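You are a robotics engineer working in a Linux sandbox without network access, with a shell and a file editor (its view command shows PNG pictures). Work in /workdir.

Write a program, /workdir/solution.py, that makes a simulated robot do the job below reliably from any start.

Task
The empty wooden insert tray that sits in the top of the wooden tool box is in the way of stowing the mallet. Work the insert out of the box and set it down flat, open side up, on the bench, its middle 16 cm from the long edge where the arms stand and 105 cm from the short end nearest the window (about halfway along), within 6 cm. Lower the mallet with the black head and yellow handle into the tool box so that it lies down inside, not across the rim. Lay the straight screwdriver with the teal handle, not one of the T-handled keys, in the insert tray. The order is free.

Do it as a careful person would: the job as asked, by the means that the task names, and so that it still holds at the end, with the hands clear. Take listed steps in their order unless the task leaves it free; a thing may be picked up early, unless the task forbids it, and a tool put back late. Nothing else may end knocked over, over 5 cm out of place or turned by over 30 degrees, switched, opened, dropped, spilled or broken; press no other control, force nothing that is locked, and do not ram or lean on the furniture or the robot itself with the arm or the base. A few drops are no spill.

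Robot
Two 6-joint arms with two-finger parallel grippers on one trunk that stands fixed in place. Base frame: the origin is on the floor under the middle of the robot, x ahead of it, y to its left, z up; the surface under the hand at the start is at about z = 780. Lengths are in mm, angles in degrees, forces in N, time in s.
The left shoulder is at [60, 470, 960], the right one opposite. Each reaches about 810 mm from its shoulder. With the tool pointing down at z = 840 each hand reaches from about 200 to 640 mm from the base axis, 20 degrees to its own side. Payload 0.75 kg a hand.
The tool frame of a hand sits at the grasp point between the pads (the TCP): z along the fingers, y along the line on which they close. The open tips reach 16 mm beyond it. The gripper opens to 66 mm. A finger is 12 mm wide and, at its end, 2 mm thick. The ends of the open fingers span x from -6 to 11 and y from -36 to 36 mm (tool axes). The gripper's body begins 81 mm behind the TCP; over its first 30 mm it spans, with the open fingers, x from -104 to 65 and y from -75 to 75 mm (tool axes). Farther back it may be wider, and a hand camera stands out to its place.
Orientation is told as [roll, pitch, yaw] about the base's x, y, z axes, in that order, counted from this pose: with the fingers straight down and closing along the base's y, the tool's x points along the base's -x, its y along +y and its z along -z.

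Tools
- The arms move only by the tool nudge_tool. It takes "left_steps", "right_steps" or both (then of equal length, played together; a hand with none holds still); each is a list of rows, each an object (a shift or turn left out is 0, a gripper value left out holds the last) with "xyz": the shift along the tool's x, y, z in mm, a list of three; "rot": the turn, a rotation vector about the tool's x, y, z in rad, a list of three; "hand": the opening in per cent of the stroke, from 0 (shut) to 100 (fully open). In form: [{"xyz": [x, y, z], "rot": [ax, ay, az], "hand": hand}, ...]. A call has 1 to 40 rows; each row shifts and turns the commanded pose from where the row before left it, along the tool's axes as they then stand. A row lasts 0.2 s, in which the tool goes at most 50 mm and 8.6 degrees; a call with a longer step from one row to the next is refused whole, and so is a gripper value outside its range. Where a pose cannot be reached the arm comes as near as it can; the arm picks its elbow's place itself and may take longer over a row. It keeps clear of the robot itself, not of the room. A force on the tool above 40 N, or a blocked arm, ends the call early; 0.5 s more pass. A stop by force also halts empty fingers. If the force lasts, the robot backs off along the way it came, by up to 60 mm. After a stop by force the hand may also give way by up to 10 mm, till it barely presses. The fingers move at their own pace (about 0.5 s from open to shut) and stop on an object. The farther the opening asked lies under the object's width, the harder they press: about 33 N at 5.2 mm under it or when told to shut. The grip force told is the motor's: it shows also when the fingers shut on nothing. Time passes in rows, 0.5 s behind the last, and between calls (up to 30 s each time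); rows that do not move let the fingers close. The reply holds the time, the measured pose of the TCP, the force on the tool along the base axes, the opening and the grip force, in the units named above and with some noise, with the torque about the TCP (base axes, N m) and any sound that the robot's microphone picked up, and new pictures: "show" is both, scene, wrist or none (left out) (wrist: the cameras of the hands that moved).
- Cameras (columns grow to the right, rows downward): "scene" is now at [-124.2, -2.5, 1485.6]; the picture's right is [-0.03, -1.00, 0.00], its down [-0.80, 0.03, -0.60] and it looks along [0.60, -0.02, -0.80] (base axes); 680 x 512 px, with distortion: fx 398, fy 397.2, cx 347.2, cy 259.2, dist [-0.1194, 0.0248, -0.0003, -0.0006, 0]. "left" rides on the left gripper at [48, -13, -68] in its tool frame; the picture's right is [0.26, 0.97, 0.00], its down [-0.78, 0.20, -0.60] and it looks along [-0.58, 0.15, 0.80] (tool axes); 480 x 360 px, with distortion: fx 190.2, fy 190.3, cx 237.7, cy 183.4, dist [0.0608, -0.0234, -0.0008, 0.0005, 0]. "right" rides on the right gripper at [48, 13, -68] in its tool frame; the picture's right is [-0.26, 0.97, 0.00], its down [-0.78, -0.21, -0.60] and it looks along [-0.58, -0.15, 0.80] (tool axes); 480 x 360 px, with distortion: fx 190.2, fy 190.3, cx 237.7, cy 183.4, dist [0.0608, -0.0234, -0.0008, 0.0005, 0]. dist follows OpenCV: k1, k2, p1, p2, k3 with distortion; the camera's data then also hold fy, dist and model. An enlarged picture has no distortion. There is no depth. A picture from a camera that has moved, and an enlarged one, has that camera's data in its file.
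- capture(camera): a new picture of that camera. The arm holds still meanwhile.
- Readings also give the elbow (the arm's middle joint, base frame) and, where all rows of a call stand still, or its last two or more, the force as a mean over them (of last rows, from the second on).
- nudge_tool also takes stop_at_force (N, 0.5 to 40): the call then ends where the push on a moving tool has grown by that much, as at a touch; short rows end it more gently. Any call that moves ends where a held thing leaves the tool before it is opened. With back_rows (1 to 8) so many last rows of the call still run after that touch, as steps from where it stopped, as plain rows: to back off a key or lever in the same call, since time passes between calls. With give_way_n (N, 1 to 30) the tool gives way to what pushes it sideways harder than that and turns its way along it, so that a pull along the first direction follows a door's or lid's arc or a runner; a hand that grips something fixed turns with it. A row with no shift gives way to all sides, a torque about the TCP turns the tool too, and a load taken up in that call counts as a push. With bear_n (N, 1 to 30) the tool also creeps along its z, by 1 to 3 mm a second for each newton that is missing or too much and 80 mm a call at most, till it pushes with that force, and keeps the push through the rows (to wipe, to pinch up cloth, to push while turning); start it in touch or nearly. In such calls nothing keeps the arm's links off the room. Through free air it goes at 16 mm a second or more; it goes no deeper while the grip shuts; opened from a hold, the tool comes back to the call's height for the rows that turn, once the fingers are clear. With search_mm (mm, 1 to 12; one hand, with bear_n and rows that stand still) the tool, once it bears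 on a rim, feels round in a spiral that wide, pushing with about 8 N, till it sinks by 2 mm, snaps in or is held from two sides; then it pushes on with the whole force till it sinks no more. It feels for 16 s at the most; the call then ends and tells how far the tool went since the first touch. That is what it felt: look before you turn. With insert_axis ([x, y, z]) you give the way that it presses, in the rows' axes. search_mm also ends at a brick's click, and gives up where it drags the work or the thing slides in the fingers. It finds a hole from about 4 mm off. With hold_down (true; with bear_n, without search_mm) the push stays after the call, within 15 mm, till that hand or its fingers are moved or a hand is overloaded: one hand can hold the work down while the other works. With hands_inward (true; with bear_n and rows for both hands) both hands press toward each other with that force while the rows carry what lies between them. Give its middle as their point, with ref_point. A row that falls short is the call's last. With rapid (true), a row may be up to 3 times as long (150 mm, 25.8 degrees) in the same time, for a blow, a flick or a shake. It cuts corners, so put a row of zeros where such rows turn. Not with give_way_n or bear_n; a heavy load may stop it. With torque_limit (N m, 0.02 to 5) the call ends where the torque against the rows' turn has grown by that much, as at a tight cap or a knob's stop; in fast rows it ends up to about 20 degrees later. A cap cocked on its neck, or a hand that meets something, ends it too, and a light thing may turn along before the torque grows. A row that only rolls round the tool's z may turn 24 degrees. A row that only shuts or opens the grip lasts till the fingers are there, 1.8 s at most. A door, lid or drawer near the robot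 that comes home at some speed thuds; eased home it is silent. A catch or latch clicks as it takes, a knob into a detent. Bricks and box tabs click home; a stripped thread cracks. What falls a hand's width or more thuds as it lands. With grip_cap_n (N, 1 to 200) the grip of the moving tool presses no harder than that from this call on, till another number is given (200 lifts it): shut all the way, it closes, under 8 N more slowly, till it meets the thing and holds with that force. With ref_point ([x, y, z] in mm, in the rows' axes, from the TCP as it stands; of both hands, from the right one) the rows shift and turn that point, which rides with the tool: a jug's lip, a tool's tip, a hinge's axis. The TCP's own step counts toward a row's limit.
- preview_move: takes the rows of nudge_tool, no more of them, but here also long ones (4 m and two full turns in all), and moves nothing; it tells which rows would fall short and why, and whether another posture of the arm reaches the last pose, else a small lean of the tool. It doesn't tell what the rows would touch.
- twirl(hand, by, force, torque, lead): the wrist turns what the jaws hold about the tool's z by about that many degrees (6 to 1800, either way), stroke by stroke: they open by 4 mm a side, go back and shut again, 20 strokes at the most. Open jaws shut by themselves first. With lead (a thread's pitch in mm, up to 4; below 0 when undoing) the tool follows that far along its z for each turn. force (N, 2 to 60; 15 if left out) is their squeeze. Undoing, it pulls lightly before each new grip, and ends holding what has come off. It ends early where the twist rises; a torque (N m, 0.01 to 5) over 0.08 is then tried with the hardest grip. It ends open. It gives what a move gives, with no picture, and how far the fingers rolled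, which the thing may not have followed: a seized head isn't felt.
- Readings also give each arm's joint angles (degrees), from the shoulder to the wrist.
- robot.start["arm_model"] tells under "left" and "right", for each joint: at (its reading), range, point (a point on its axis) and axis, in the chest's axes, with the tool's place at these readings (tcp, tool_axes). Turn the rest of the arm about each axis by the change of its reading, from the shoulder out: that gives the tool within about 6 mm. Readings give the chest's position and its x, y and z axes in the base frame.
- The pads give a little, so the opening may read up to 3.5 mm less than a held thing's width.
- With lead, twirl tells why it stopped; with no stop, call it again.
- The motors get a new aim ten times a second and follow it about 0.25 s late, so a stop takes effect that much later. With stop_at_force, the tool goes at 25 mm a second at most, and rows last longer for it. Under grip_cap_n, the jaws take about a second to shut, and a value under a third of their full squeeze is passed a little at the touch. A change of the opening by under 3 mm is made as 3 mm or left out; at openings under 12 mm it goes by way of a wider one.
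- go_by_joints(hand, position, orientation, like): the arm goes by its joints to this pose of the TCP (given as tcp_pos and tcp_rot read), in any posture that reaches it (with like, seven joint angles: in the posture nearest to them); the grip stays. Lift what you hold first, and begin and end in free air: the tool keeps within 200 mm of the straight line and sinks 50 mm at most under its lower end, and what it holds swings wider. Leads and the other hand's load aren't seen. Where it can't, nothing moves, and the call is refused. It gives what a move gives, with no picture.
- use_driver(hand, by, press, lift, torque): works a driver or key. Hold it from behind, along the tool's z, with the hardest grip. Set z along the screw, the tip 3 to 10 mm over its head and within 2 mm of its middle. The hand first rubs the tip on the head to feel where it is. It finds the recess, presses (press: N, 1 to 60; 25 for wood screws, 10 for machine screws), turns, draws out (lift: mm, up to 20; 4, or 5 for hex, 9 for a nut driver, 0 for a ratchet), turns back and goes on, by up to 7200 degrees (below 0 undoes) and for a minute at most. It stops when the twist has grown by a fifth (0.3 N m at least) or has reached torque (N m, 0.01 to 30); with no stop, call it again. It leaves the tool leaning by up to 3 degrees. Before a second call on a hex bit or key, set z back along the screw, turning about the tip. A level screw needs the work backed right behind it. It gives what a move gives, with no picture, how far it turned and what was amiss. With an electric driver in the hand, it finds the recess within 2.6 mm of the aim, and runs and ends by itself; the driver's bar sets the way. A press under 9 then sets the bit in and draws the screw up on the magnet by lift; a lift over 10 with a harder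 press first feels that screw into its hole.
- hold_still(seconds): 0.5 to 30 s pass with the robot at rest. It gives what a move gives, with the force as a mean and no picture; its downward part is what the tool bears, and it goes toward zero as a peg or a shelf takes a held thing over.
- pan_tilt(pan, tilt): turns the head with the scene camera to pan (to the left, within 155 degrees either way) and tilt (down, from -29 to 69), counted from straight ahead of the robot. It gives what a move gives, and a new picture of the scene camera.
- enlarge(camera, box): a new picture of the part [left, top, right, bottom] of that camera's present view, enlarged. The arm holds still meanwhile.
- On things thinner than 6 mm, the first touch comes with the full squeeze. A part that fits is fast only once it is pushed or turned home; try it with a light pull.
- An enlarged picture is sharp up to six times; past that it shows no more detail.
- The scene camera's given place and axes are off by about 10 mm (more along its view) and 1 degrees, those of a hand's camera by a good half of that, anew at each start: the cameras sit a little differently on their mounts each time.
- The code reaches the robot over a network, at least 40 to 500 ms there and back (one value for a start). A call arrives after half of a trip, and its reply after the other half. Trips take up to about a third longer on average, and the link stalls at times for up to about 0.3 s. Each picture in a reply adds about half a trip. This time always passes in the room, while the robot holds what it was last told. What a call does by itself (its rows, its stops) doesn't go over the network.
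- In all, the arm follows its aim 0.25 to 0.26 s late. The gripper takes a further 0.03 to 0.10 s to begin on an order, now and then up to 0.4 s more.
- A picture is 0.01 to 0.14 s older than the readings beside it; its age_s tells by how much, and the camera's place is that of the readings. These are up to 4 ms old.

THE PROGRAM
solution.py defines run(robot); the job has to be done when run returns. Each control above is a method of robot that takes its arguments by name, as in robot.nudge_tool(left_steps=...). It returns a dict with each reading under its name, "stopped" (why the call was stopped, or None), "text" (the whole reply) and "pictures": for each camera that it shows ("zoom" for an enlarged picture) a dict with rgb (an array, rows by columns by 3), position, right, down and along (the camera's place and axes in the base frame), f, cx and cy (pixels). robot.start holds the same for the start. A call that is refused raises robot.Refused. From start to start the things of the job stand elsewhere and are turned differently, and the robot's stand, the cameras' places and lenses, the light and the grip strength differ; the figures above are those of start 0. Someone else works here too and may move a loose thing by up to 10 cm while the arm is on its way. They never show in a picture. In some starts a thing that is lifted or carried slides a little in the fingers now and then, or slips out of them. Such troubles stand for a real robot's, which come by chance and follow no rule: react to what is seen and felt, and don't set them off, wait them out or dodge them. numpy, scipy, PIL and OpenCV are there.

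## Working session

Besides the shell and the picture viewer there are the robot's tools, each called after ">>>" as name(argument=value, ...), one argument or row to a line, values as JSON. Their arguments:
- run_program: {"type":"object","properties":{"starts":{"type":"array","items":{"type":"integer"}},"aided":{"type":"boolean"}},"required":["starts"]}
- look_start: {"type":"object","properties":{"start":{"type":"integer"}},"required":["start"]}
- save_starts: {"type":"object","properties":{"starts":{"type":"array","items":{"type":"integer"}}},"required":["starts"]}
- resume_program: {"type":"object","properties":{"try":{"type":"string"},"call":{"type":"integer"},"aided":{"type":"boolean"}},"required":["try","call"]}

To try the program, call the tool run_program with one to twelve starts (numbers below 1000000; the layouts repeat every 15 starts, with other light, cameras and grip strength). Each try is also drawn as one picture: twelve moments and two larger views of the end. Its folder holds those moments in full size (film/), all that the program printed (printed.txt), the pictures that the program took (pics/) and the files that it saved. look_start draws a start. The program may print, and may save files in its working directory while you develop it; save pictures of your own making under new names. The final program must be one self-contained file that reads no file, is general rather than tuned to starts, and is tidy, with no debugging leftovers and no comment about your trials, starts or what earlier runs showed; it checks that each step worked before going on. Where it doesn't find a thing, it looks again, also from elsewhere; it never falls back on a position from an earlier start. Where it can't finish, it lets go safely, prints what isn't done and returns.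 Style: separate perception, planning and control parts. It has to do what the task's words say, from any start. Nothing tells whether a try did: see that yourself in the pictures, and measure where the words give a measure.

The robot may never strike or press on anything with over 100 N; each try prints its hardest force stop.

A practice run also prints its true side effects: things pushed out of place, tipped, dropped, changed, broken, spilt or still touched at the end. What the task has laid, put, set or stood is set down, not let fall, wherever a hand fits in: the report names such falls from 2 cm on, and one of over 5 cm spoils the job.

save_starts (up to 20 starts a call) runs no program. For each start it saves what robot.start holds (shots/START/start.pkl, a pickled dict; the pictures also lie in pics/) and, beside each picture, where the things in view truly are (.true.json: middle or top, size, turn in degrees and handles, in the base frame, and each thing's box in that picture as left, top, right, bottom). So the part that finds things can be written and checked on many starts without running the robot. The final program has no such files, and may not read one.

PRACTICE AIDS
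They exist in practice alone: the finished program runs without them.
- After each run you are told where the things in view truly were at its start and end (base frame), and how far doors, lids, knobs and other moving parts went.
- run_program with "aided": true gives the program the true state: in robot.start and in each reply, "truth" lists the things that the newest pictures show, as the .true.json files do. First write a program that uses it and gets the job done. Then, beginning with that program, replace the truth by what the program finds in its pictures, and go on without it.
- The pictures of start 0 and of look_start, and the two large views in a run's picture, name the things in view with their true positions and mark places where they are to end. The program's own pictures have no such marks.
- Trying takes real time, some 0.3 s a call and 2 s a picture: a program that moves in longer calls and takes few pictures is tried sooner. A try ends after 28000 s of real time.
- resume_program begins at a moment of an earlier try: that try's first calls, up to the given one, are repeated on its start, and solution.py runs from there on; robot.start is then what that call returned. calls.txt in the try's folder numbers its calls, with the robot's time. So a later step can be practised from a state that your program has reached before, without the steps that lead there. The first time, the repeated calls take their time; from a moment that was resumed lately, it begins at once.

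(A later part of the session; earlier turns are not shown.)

>>> run_program(
  starts=[6008,6009,6010,6011,6012,6013,6014],
)

```text
start 6008: the program ran to its end; ended at 322 s after 166 calls; force stops 0; side effects: none; picture: runs/064_start6008/film.png
truly, at the start (base frame, mm): tool tray middle [390.0, 119.0, 942.0], turned -90.0 degrees; stone workbench top [850.0, 390.0, 780.0], turned -90.0 degrees; rubber mallet middle [706.0, -123.0, 809.0], turned -173.0 degrees; wooden tool box middle [397.0, 30.0, 869.0], turned -90.0 degrees; teal screwdriver middle [575.0, 345.0, 789.0], turned -95.0 degrees; tool tray top [390.0, 119.0, 934.0], turned -90.0 degrees; 13 mm spanner middle [444.0, 84.0, 794.0], turned -78.0 degrees; adjustable spanner middle [309.0, -35.0, 798.0], turned -89.0 degrees; long red screwdriver middle [485.0, -28.0, 800.0], turned -91.0 degrees
truly, at the end (base frame, mm): tool tray middle [398.0, 378.0, 794.0], turned -90.0 degrees; stone workbench top [850.0, 390.0, 780.0], turned -90.0 degrees; rubber mallet middle [393.0, 29.0, 826.0], turned -89.0 degrees; wooden tool box middle [397.0, 30.0, 869.0], turned -90.0 degrees; teal screwdriver middle [397.0, 371.0, 795.0], turned -17.0 degrees; tool tray top [398.0, 378.0, 786.0], turned -90.0 degrees; clutch rotor middle [475.0, 775.0, 840.0], turned to -0.0 degrees (shut 0.0, open 360.0); spark plug middle [558.0, -508.0, 791.0], turned -78.0 degrees
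truly, parts that move: clutch rotor turns from 0 (shut) to 360 (open) degrees: -0 at the start, -0 to -0 on the way, -0 at the end; primer bulb slides from 0 (shut) to 6 (open) mm: -0 at the start, -0 to -0 on the way, -0 at the end; clutch drum turns from 0 (shut) to 360 (open) degrees: 0 at the start, 0 to 0 on the way, 0 at the end; clutch rotor turns from 0 (shut) to 360 (open) degrees: -0 at the start, -0 to -0 on the way, -0 at the end; clutch rotor turns from 0 (shut) to 360 (open) degrees: 0 at the start, 0 to 0 on the way, 0 at the end
Done.

start 6009: the program ran to its end; ended at 209 s after 123 calls; force stops 0; side effects: none; picture: runs/064_start6009/film.png
truly, at the start (base frame, mm): tool tray middle [390.0, 69.0, 942.0], turned -90.0 degrees; stone workbench top [850.0, 340.0, 780.0], turned -90.0 degrees; rubber mallet middle [618.0, -320.0, 809.0], turned -170.0 degrees; wooden tool box middle [397.0, -20.0, 869.0], turned -90.0 degrees; teal screwdriver middle [681.0, 241.0, 789.0], turned -148.0 degrees; tool tray top [390.0, 69.0, 934.0], turned -90.0 degrees; adjustable spanner middle [309.0, -85.0, 798.0], turned -89.0 degrees; long T-handle hex key middle [374.0, 50.0, 795.0], turned -96.0 degrees; 13 mm spanner middle [444.0, 34.0, 794.0], turned -78.0 degrees; long red screwdriver middle [485.0, -78.0, 800.0], turned -91.0 degrees
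truly, at the end (base frame, mm): tool tray middle [394.0, 338.0, 794.0], turned -89.0 degrees; stone workbench top [850.0, 340.0, 780.0], turned -90.0 degrees; rubber mallet middle [398.0, -19.0, 826.0], turned -90.0 degrees; wooden tool box middle [397.0, -20.0, 869.0], turned -90.0 degrees; teal screwdriver middle [398.0, 345.0, 795.0], turned -134.0 degrees; tool tray top [394.0, 338.0, 786.0], turned -89.0 degrees; clutch rotor middle [475.0, 725.0, 840.0], turned to -0.0 degrees (shut 0.0, open 360.0); primer bulb middle [445.0, 787.0, 873.0], slid to -0.0 (shut 0.0, open 6.0); stripped engine middle [501.0, 747.0, 844.0], turned -90.0 degrees; spark plug middle [558.0, -559.0, 791.0], turned -78.0 degrees; choke lever middle [487.0, 821.0, 893.0], turned to 0.0 degrees (shut 0.0, open 60.0)
truly, parts that move: clutch rotor turns from 0 (shut) to 360 (open) degrees: -0 at the start, -0 to -0 on the way, -0 at the end; primer bulb slides from 0 (shut) to 6 (open) mm: -0 at the start, -0 to -0 on the way, -0 at the end; choke lever turns from 0 (shut) to 60 (open) degrees: 0 at the start, 0 to 0 on the way, 0 at the end; clutch drum turns from 0 (shut) to 360 (open) degrees: 0 at the start, 0 to 0 on the way, 0 at the end; clutch rotor turns from 0 (shut) to 360 (open) degrees: -0 at the start, -0 to -0 on the way, -0 at the end; clutch rotor turns from 0 (shut) to 360 (open) degrees: 0 at the start, 0 to 0 on the way, 0 at the end
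Done.

start 6010: the program ran to its end; ended at 325 s after 146 calls; force stops 0; side effects: none; picture: runs/064_start6010/film.png
truly, at the start (base frame, mm): tool tray middle [390.0, 69.0, 942.0], turned -90.0 degrees; stone workbench top [850.0, 340.0, 780.0], turned -90.0 degrees; rubber mallet middle [582.0, -331.0, 809.0], turned 162.0 degrees; wooden tool box middle [397.0, -20.0, 869.0], turned -90.0 degrees; teal screwdriver middle [680.0, 226.0, 789.0], turned -175.0 degrees; tool tray top [390.0, 69.0, 934.0], turned -90.0 degrees; adjustable spanner middle [309.0, -85.0, 798.0], turned -89.0 degrees; long T-handle hex key middle [374.0, 50.0, 795.0], turned -96.0 degrees; 13 mm spanner middle [444.0, 34.0, 794.0], turned -78.0 degrees; long red screwdriver middle [485.0, -78.0, 800.0], turned -91.0 degrees
truly, at the end (base frame, mm): tool tray middle [389.0, 329.0, 794.0], turned -90.0 degrees; stone workbench top [850.0, 340.0, 780.0], turned -90.0 degrees; rubber mallet middle [380.0, -21.0, 826.0], turned -87.0 degrees; wooden tool box middle [397.0, -20.0, 869.0], turned -90.0 degrees; teal screwdriver middle [381.0, 327.0, 795.0], turned -137.0 degrees; tool tray top [389.0, 329.0, 786.0], turned -90.0 degrees; primer bulb middle [445.0, 788.0, 873.0], slid to -0.0 (shut 0.0, open 6.0); clutch rotor middle [475.0, 725.0, 840.0], turned to -0.0 degrees (shut 0.0, open 360.0); stripped engine middle [501.0, 747.0, 844.0], turned -90.0 degrees; choke lever middle [487.0, 821.0, 893.0], turned to 0.0 degrees (shut 0.0, open 60.0)
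truly, parts that move: clutch rotor turns from 0 (shut) to 360 (open) degrees: -0 at the start, -0 to -0 on the way, -0 at the end; primer bulb slides from 0 (shut) to 6 (open) mm: -0 at the start, -0 to -0 on the way, -0 at the end; choke lever turns from 0 (shut) to 60 (open) degrees: 0 at the start, 0 to 0 on the way, 0 at the end; clutch drum turns from 0 (shut) to 360 (open) degrees: 0 at the start, 0 to 0 on the way, 0 at the end; clutch rotor turns from 0 (shut) to 360 (open) degrees: -0 at the start, -0 to -0 on the way, -0 at the end; clutch rotor turns from 0 (shut) to 360 (open) degrees: 0 at the start, 0 to 0 on the way, 0 at the end
Done.

start 6011: the program ran to its end; ended at 299 s after 152 calls; force stops 0; side effects: none; picture: runs/064_start6011/film.png
truly, at the start (base frame, mm): tool tray middle [440.0, 119.0, 942.0], turned -90.0 degrees; stone workbench top [900.0, 390.0, 780.0], turned -90.0 degrees; rubber mallet middle [607.0, -351.0, 809.0], turned -176.0 degrees; wooden tool box middle [447.0, 30.0, 869.0], turned -90.0 degrees; teal screwdriver middle [657.0, 307.0, 789.0], turned 106.0 degrees; tool tray top [440.0, 119.0, 934.0], turned -90.0 degrees; adjustable spanner middle [359.0, -35.0, 798.0], turned -89.0 degrees; 13 mm spanner middle [494.0, 84.0, 794.0], turned -78.0 degrees; long red screwdriver middle [535.0, -28.0, 800.0], turned -91.0 degrees
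truly, at the end (base frame, mm): tool tray middle [445.0, 380.0, 794.0], turned -90.0 degrees; stone workbench top [900.0, 390.0, 780.0], turned -90.0 degrees; rubber mallet middle [445.0, 32.0, 826.0], turned -89.0 degrees; wooden tool box middle [447.0, 30.0, 869.0], turned -90.0 degrees; teal screwdriver middle [456.0, 377.0, 795.0], turned 44.0 degrees; tool tray top [445.0, 380.0, 786.0], turned -90.0 degrees
truly, parts that move: clutch rotor turns from 0 (shut) to 360 (open) degrees: -0 at the start, -0 to -0 on the way, -0 at the end; choke lever turns from 0 (shut) to 60 (open) degrees: 0 at the start, 0 to 0 on the way, 0 at the end; clutch drum turns from 0 (shut) to 360 (open) degrees: 0 at the start, 0 to 0 on the way, 0 at the end; clutch rotor turns from 0 (shut) to 360 (open) degrees: -0 at the start, -0 to -0 on the way, -0 at the end; primer bulb slides from 0 (shut) to 6 (open) mm: -0 at the start, -0 to -0 on the way, -0 at the end; clutch rotor turns from 0 (shut) to 360 (open) degrees: 0 at the start, 0 to 0 on the way, 0 at the end
Done.

start 6012: the program ran to its end; ended at 255 s after 141 calls; force stops 0; side effects: none; picture: runs/064_start6012/film.png
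truly, at the start (base frame, mm): tool tray middle [328.0, 42.0, 942.0], turned -92.0 degrees; stone workbench top [800.0, 290.0, 780.0], turned -90.0 degrees; rubber mallet middle [680.0, -351.0, 809.0], turned 178.0 degrees; wooden tool box middle [332.0, -47.0, 869.0], turned -92.0 degrees; teal screwdriver middle [586.0, 202.0, 789.0], turned -127.0 degrees; tool tray top [328.0, 42.0, 934.0], turned -92.0 degrees; adjustable spanner middle [242.0, -109.0, 798.0], turned -91.0 degrees; long T-handle hex key middle [311.0, 24.0, 795.0], turned -98.0 degrees; 13 mm spanner middle [381.0, 5.0, 794.0], turned -80.0 degrees; long red screwdriver middle [417.0, -108.0, 800.0], turned -93.0 degrees
truly, at the end (base frame, mm): tool tray middle [346.0, 283.0, 794.0], turned -89.0 degrees; stone workbench top [800.0, 290.0, 780.0], turned -90.0 degrees; rubber mallet middle [328.0, -47.0, 826.0], turned -91.0 degrees; wooden tool box middle [332.0, -47.0, 869.0], turned -92.0 degrees; teal screwdriver middle [345.0, 276.0, 795.0], turned -134.0 degrees; tool tray top [346.0, 283.0, 786.0], turned -89.0 degrees; primer bulb middle [395.0, 738.0, 873.0], slid to -0.0 (shut 0.0, open 6.0); clutch rotor middle [425.0, 675.0, 840.0], turned to -0.0 degrees (shut 0.0, open 360.0); stripped engine middle [451.0, 697.0, 844.0], turned -90.0 degrees; choke lever middle [437.0, 771.0, 893.0], turned to 0.0 degrees (shut 0.0, open 60.0); spark plug middle [508.0, -608.0, 791.0], turned -78.0 degrees; short T-spanner middle [544.0, 510.0, 786.0], turned 18.0 degrees; spark plug middle [547.0, -618.0, 790.0], turned -107.0 degrees
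truly, parts that move: primer bulb slides from 0 (shut) to 6 (open) mm: -0 at the start, -0 to -0 on the way, -0 at the end; clutch rotor turns from 0 (shut) to 360 (open) degrees: -0 at the start, -0 to -0 on the way, -0 at the end; choke lever turns from 0 (shut) to 60 (open) degrees: 0 at the start, 0 to 0 on the way, 0 at the end; clutch drum turns from 0 (shut) to 360 (open) degrees: 0 at the start, 0 to 0 on the way, 0 at the end; clutch rotor turns from 0 (shut) to 360 (open) degrees: -0 at the start, -0 to -0 on the way, -0 at the end; clutch rotor turns from 0 (shut) to 360 (open) degrees: 0 at the start, 0 to 0 on the way, 0 at the end
Done.

start 6013: the program ran to its end; ended at 285 s after 154 calls; force stops 0; side effects: none; picture: runs/064_start6013/film.png
truly, at the start (base frame, mm): tool tray middle [340.0, 69.0, 942.0], turned -90.0 degrees; stone workbench top [800.0, 340.0, 780.0], turned -90.0 degrees; rubber mallet middle [594.0, -360.0, 809.0], turned -14.0 degrees; wooden tool box middle [347.0, -20.0, 869.0], turned -90.0 degrees; teal screwdriver middle [535.0, 345.0, 789.0], turned -128.0 degrees; tool tray top [340.0, 69.0, 934.0], turned -90.0 degrees; adjustable spanner middle [259.0, -85.0, 798.0], turned -89.0 degrees; long T-handle hex key middle [324.0, 50.0, 795.0], turned -96.0 degrees; long red screwdriver middle [435.0, -78.0, 800.0], turned -91.0 degrees; 13 mm spanner middle [394.0, 34.0, 794.0], turned -78.0 degrees
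truly, at the end (base frame, mm): tool tray middle [337.0, 325.0, 794.0], turned -90.0 degrees; stone workbench top [800.0, 340.0, 780.0], turned -90.0 degrees; rubber mallet middle [345.0, -20.0, 826.0], turned -92.0 degrees; wooden tool box middle [347.0, -20.0, 869.0], turned -90.0 degrees; teal screwdriver middle [340.0, 318.0, 794.0], turned -135.0 degrees; tool tray top [337.0, 325.0, 786.0], turned -90.0 degrees; clutch rotor middle [425.0, 725.0, 840.0], turned to -0.0 degrees (shut 0.0, open 360.0); primer bulb middle [395.0, 787.0, 873.0], slid to -0.0 (shut 0.0, open 6.0); stripped engine middle [451.0, 747.0, 844.0], turned -90.0 degrees; spark plug middle [508.0, -559.0, 791.0], turned -78.0 degrees; choke lever middle [437.0, 821.0, 893.0], turned to 0.0 degrees (shut 0.0, open 60.0); spark plug middle [547.0, -568.0, 790.0], turned -107.0 degrees; short T-spanner middle [544.0, 560.0, 786.0], turned 18.0 degrees; steel parts tray middle [540.0, -590.0, 791.0], turned -86.0 degrees
truly, parts that move: clutch rotor turns from 0 (shut) to 360 (open) degrees: -0 at the start, -0 to -0 on the way, -0 at the end; primer bulb slides from 0 (shut) to 6 (open) mm: -0 at the start, -0 to -0 on the way, -0 at the end; choke lever turns from 0 (shut) to 60 (open) degrees: 0 at the start, 0 to 0 on the way, 0 at the end; clutch drum turns from 0 (shut) to 360 (open) degrees: 0 at the start, 0 to 0 on the way, 0 at the end; clutch rotor turns from 0 (shut) to 360 (open) degrees: -0 at the start, -0 to -0 on the way, -0 at the end; clutch rotor turns from 0 (shut) to 360 (open) degrees: 0 at the start, 0 to 0 on the way, 0 at the end
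Trying again: the screwdriver has slipped out.
Done.

start 6014: the program ran to its end; ended at 283 s after 136 calls; force stops 0; side effects: none; picture: runs/064_start6014/film.png
truly, at the start (base frame, mm): tool tray middle [340.0, 69.0, 942.0], turned -90.0 degrees; stone workbench top [800.0, 340.0, 780.0], turned -90.0 degrees; rubber mallet middle [552.0, -317.0, 809.0], turned -3.0 degrees; wooden tool box middle [347.0, -20.0, 869.0], turned -90.0 degrees; teal screwdriver middle [557.0, 267.0, 789.0], turned -156.0 degrees; tool tray top [340.0, 69.0, 934.0], turned -90.0 degrees; adjustable spanner middle [259.0, -85.0, 798.0], turned -89.0 degrees; long T-handle hex key middle [324.0, 50.0, 795.0], turned -96.0 degrees; long red screwdriver middle [435.0, -78.0, 800.0], turned -91.0 degrees; 13 mm spanner middle [394.0, 34.0, 794.0], turned -78.0 degrees
truly, at the end (base frame, mm): tool tray middle [337.0, 326.0, 794.0], turned -89.0 degrees; stone workbench top [800.0, 340.0, 780.0], turned -90.0 degrees; rubber mallet middle [348.0, -23.0, 826.0], turned -91.0 degrees; wooden tool box middle [347.0, -20.0, 869.0], turned -90.0 degrees; teal screwdriver middle [338.0, 330.0, 795.0], turned 137.0 degrees; tool tray top [337.0, 326.0, 786.0], turned -89.0 degrees; clutch rotor middle [425.0, 725.0, 840.0], turned to -0.0 degrees (shut 0.0, open 360.0); primer bulb middle [395.0, 788.0, 873.0], slid to -0.0 (shut 0.0, open 6.0); stripped engine middle [451.0, 747.0, 844.0], turned -90.0 degrees; spark plug middle [508.0, -558.0, 791.0], turned -78.0 degrees; short T-spanner middle [544.0, 560.0, 786.0], turned 18.0 degrees; spark plug middle [547.0, -568.0, 790.0], turned -107.0 degrees; steel parts tray middle [540.0, -590.0,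 791.0], turned -86.0 degrees
truly, parts that move: clutch rotor turns from 0 (shut) to 360 (open) degrees: -0 at the start, -0 to -0 on the way, -0 at the end; primer bulb slides from 0 (shut) to 6 (open) mm: -0 at the start, -0 to -0 on the way, -0 at the end; choke lever turns from 0 (shut) to 60 (open) degrees: 0 at the start, 0 to 0 on the way, 0 at the end; clutch drum turns from 0 (shut) to 360 (open) degrees: 0 at the start, 0 to 0 on the way, 0 at the end
Done.
```

```bash
cd /workdir && md5sum solution.py backup/solution_final_b.py && cat runs/06[1-4]_start*/printed.txt | sort | uniq -c; grep -l "slipped" runs/06[1-4]_start*/printed.txt
```

```text
1c584fdc840190f0ae3d0007bf88ceba  solution.py
1c584fdc840190f0ae3d0007bf88ceba  backup/solution_final_b.py
     30 Done.
      1 Trying again: the fingers missed the screwdriver.
      1 Trying again: the fingers missed the tray.
      2 Trying again: the mallet has moved.
      1 Trying again: the mallet has slipped out.
      1 Trying again: the screwdriver does not show where it was.
      3 Trying again: the screwdriver has slipped out.
      2 Trying again: the tray has slipped out.
runs/061_start5010/printed.txt
runs/061_start5011/printed.txt
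runs/062_start5022/printed.txt
runs/062_start5023/printed.txt
runs/064_start6013/printed.txt
```

View /workdir/runs/064_start6013/film.png

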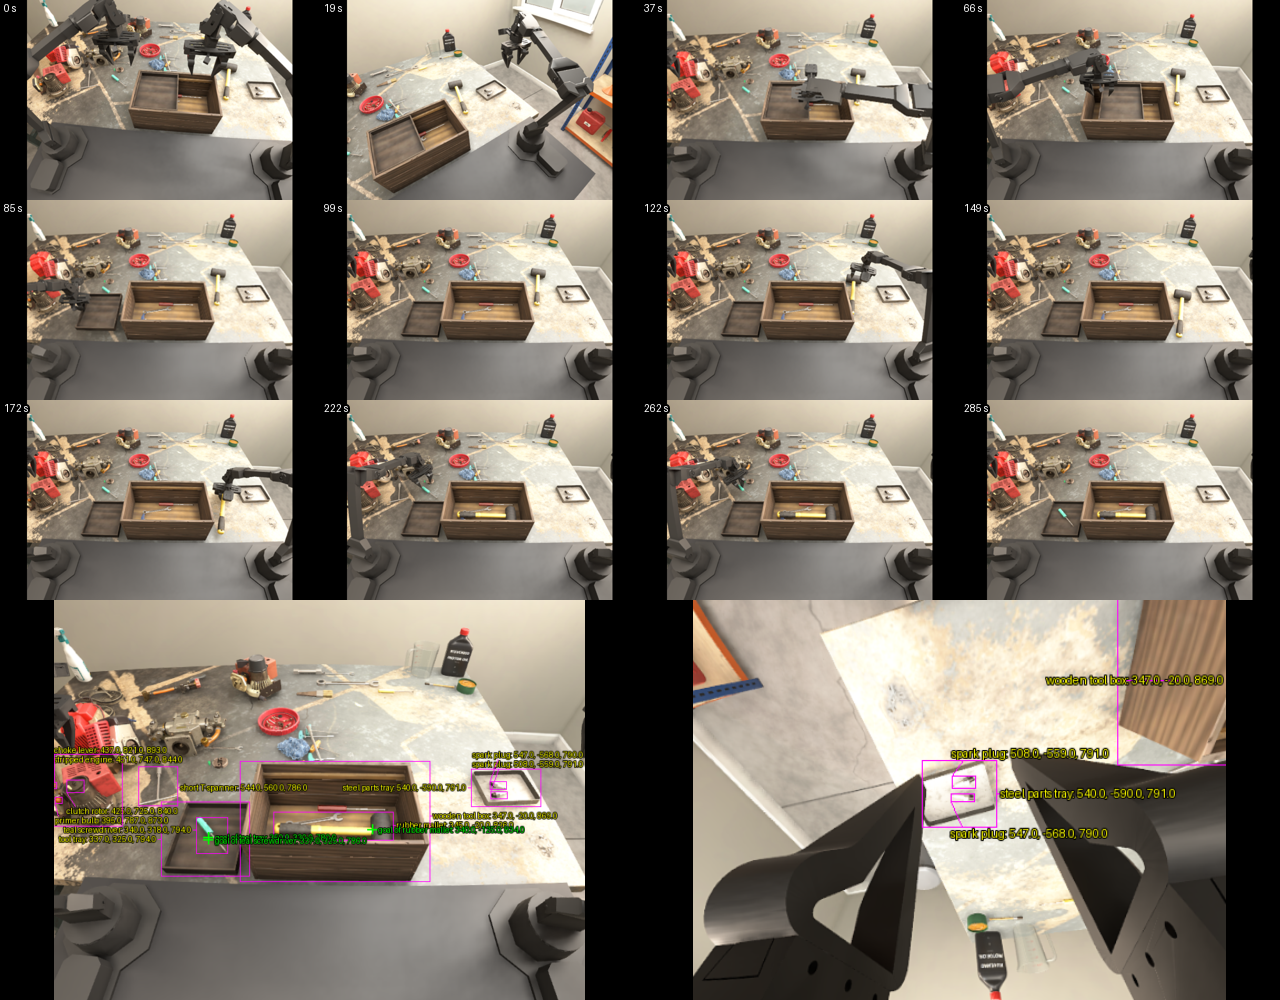

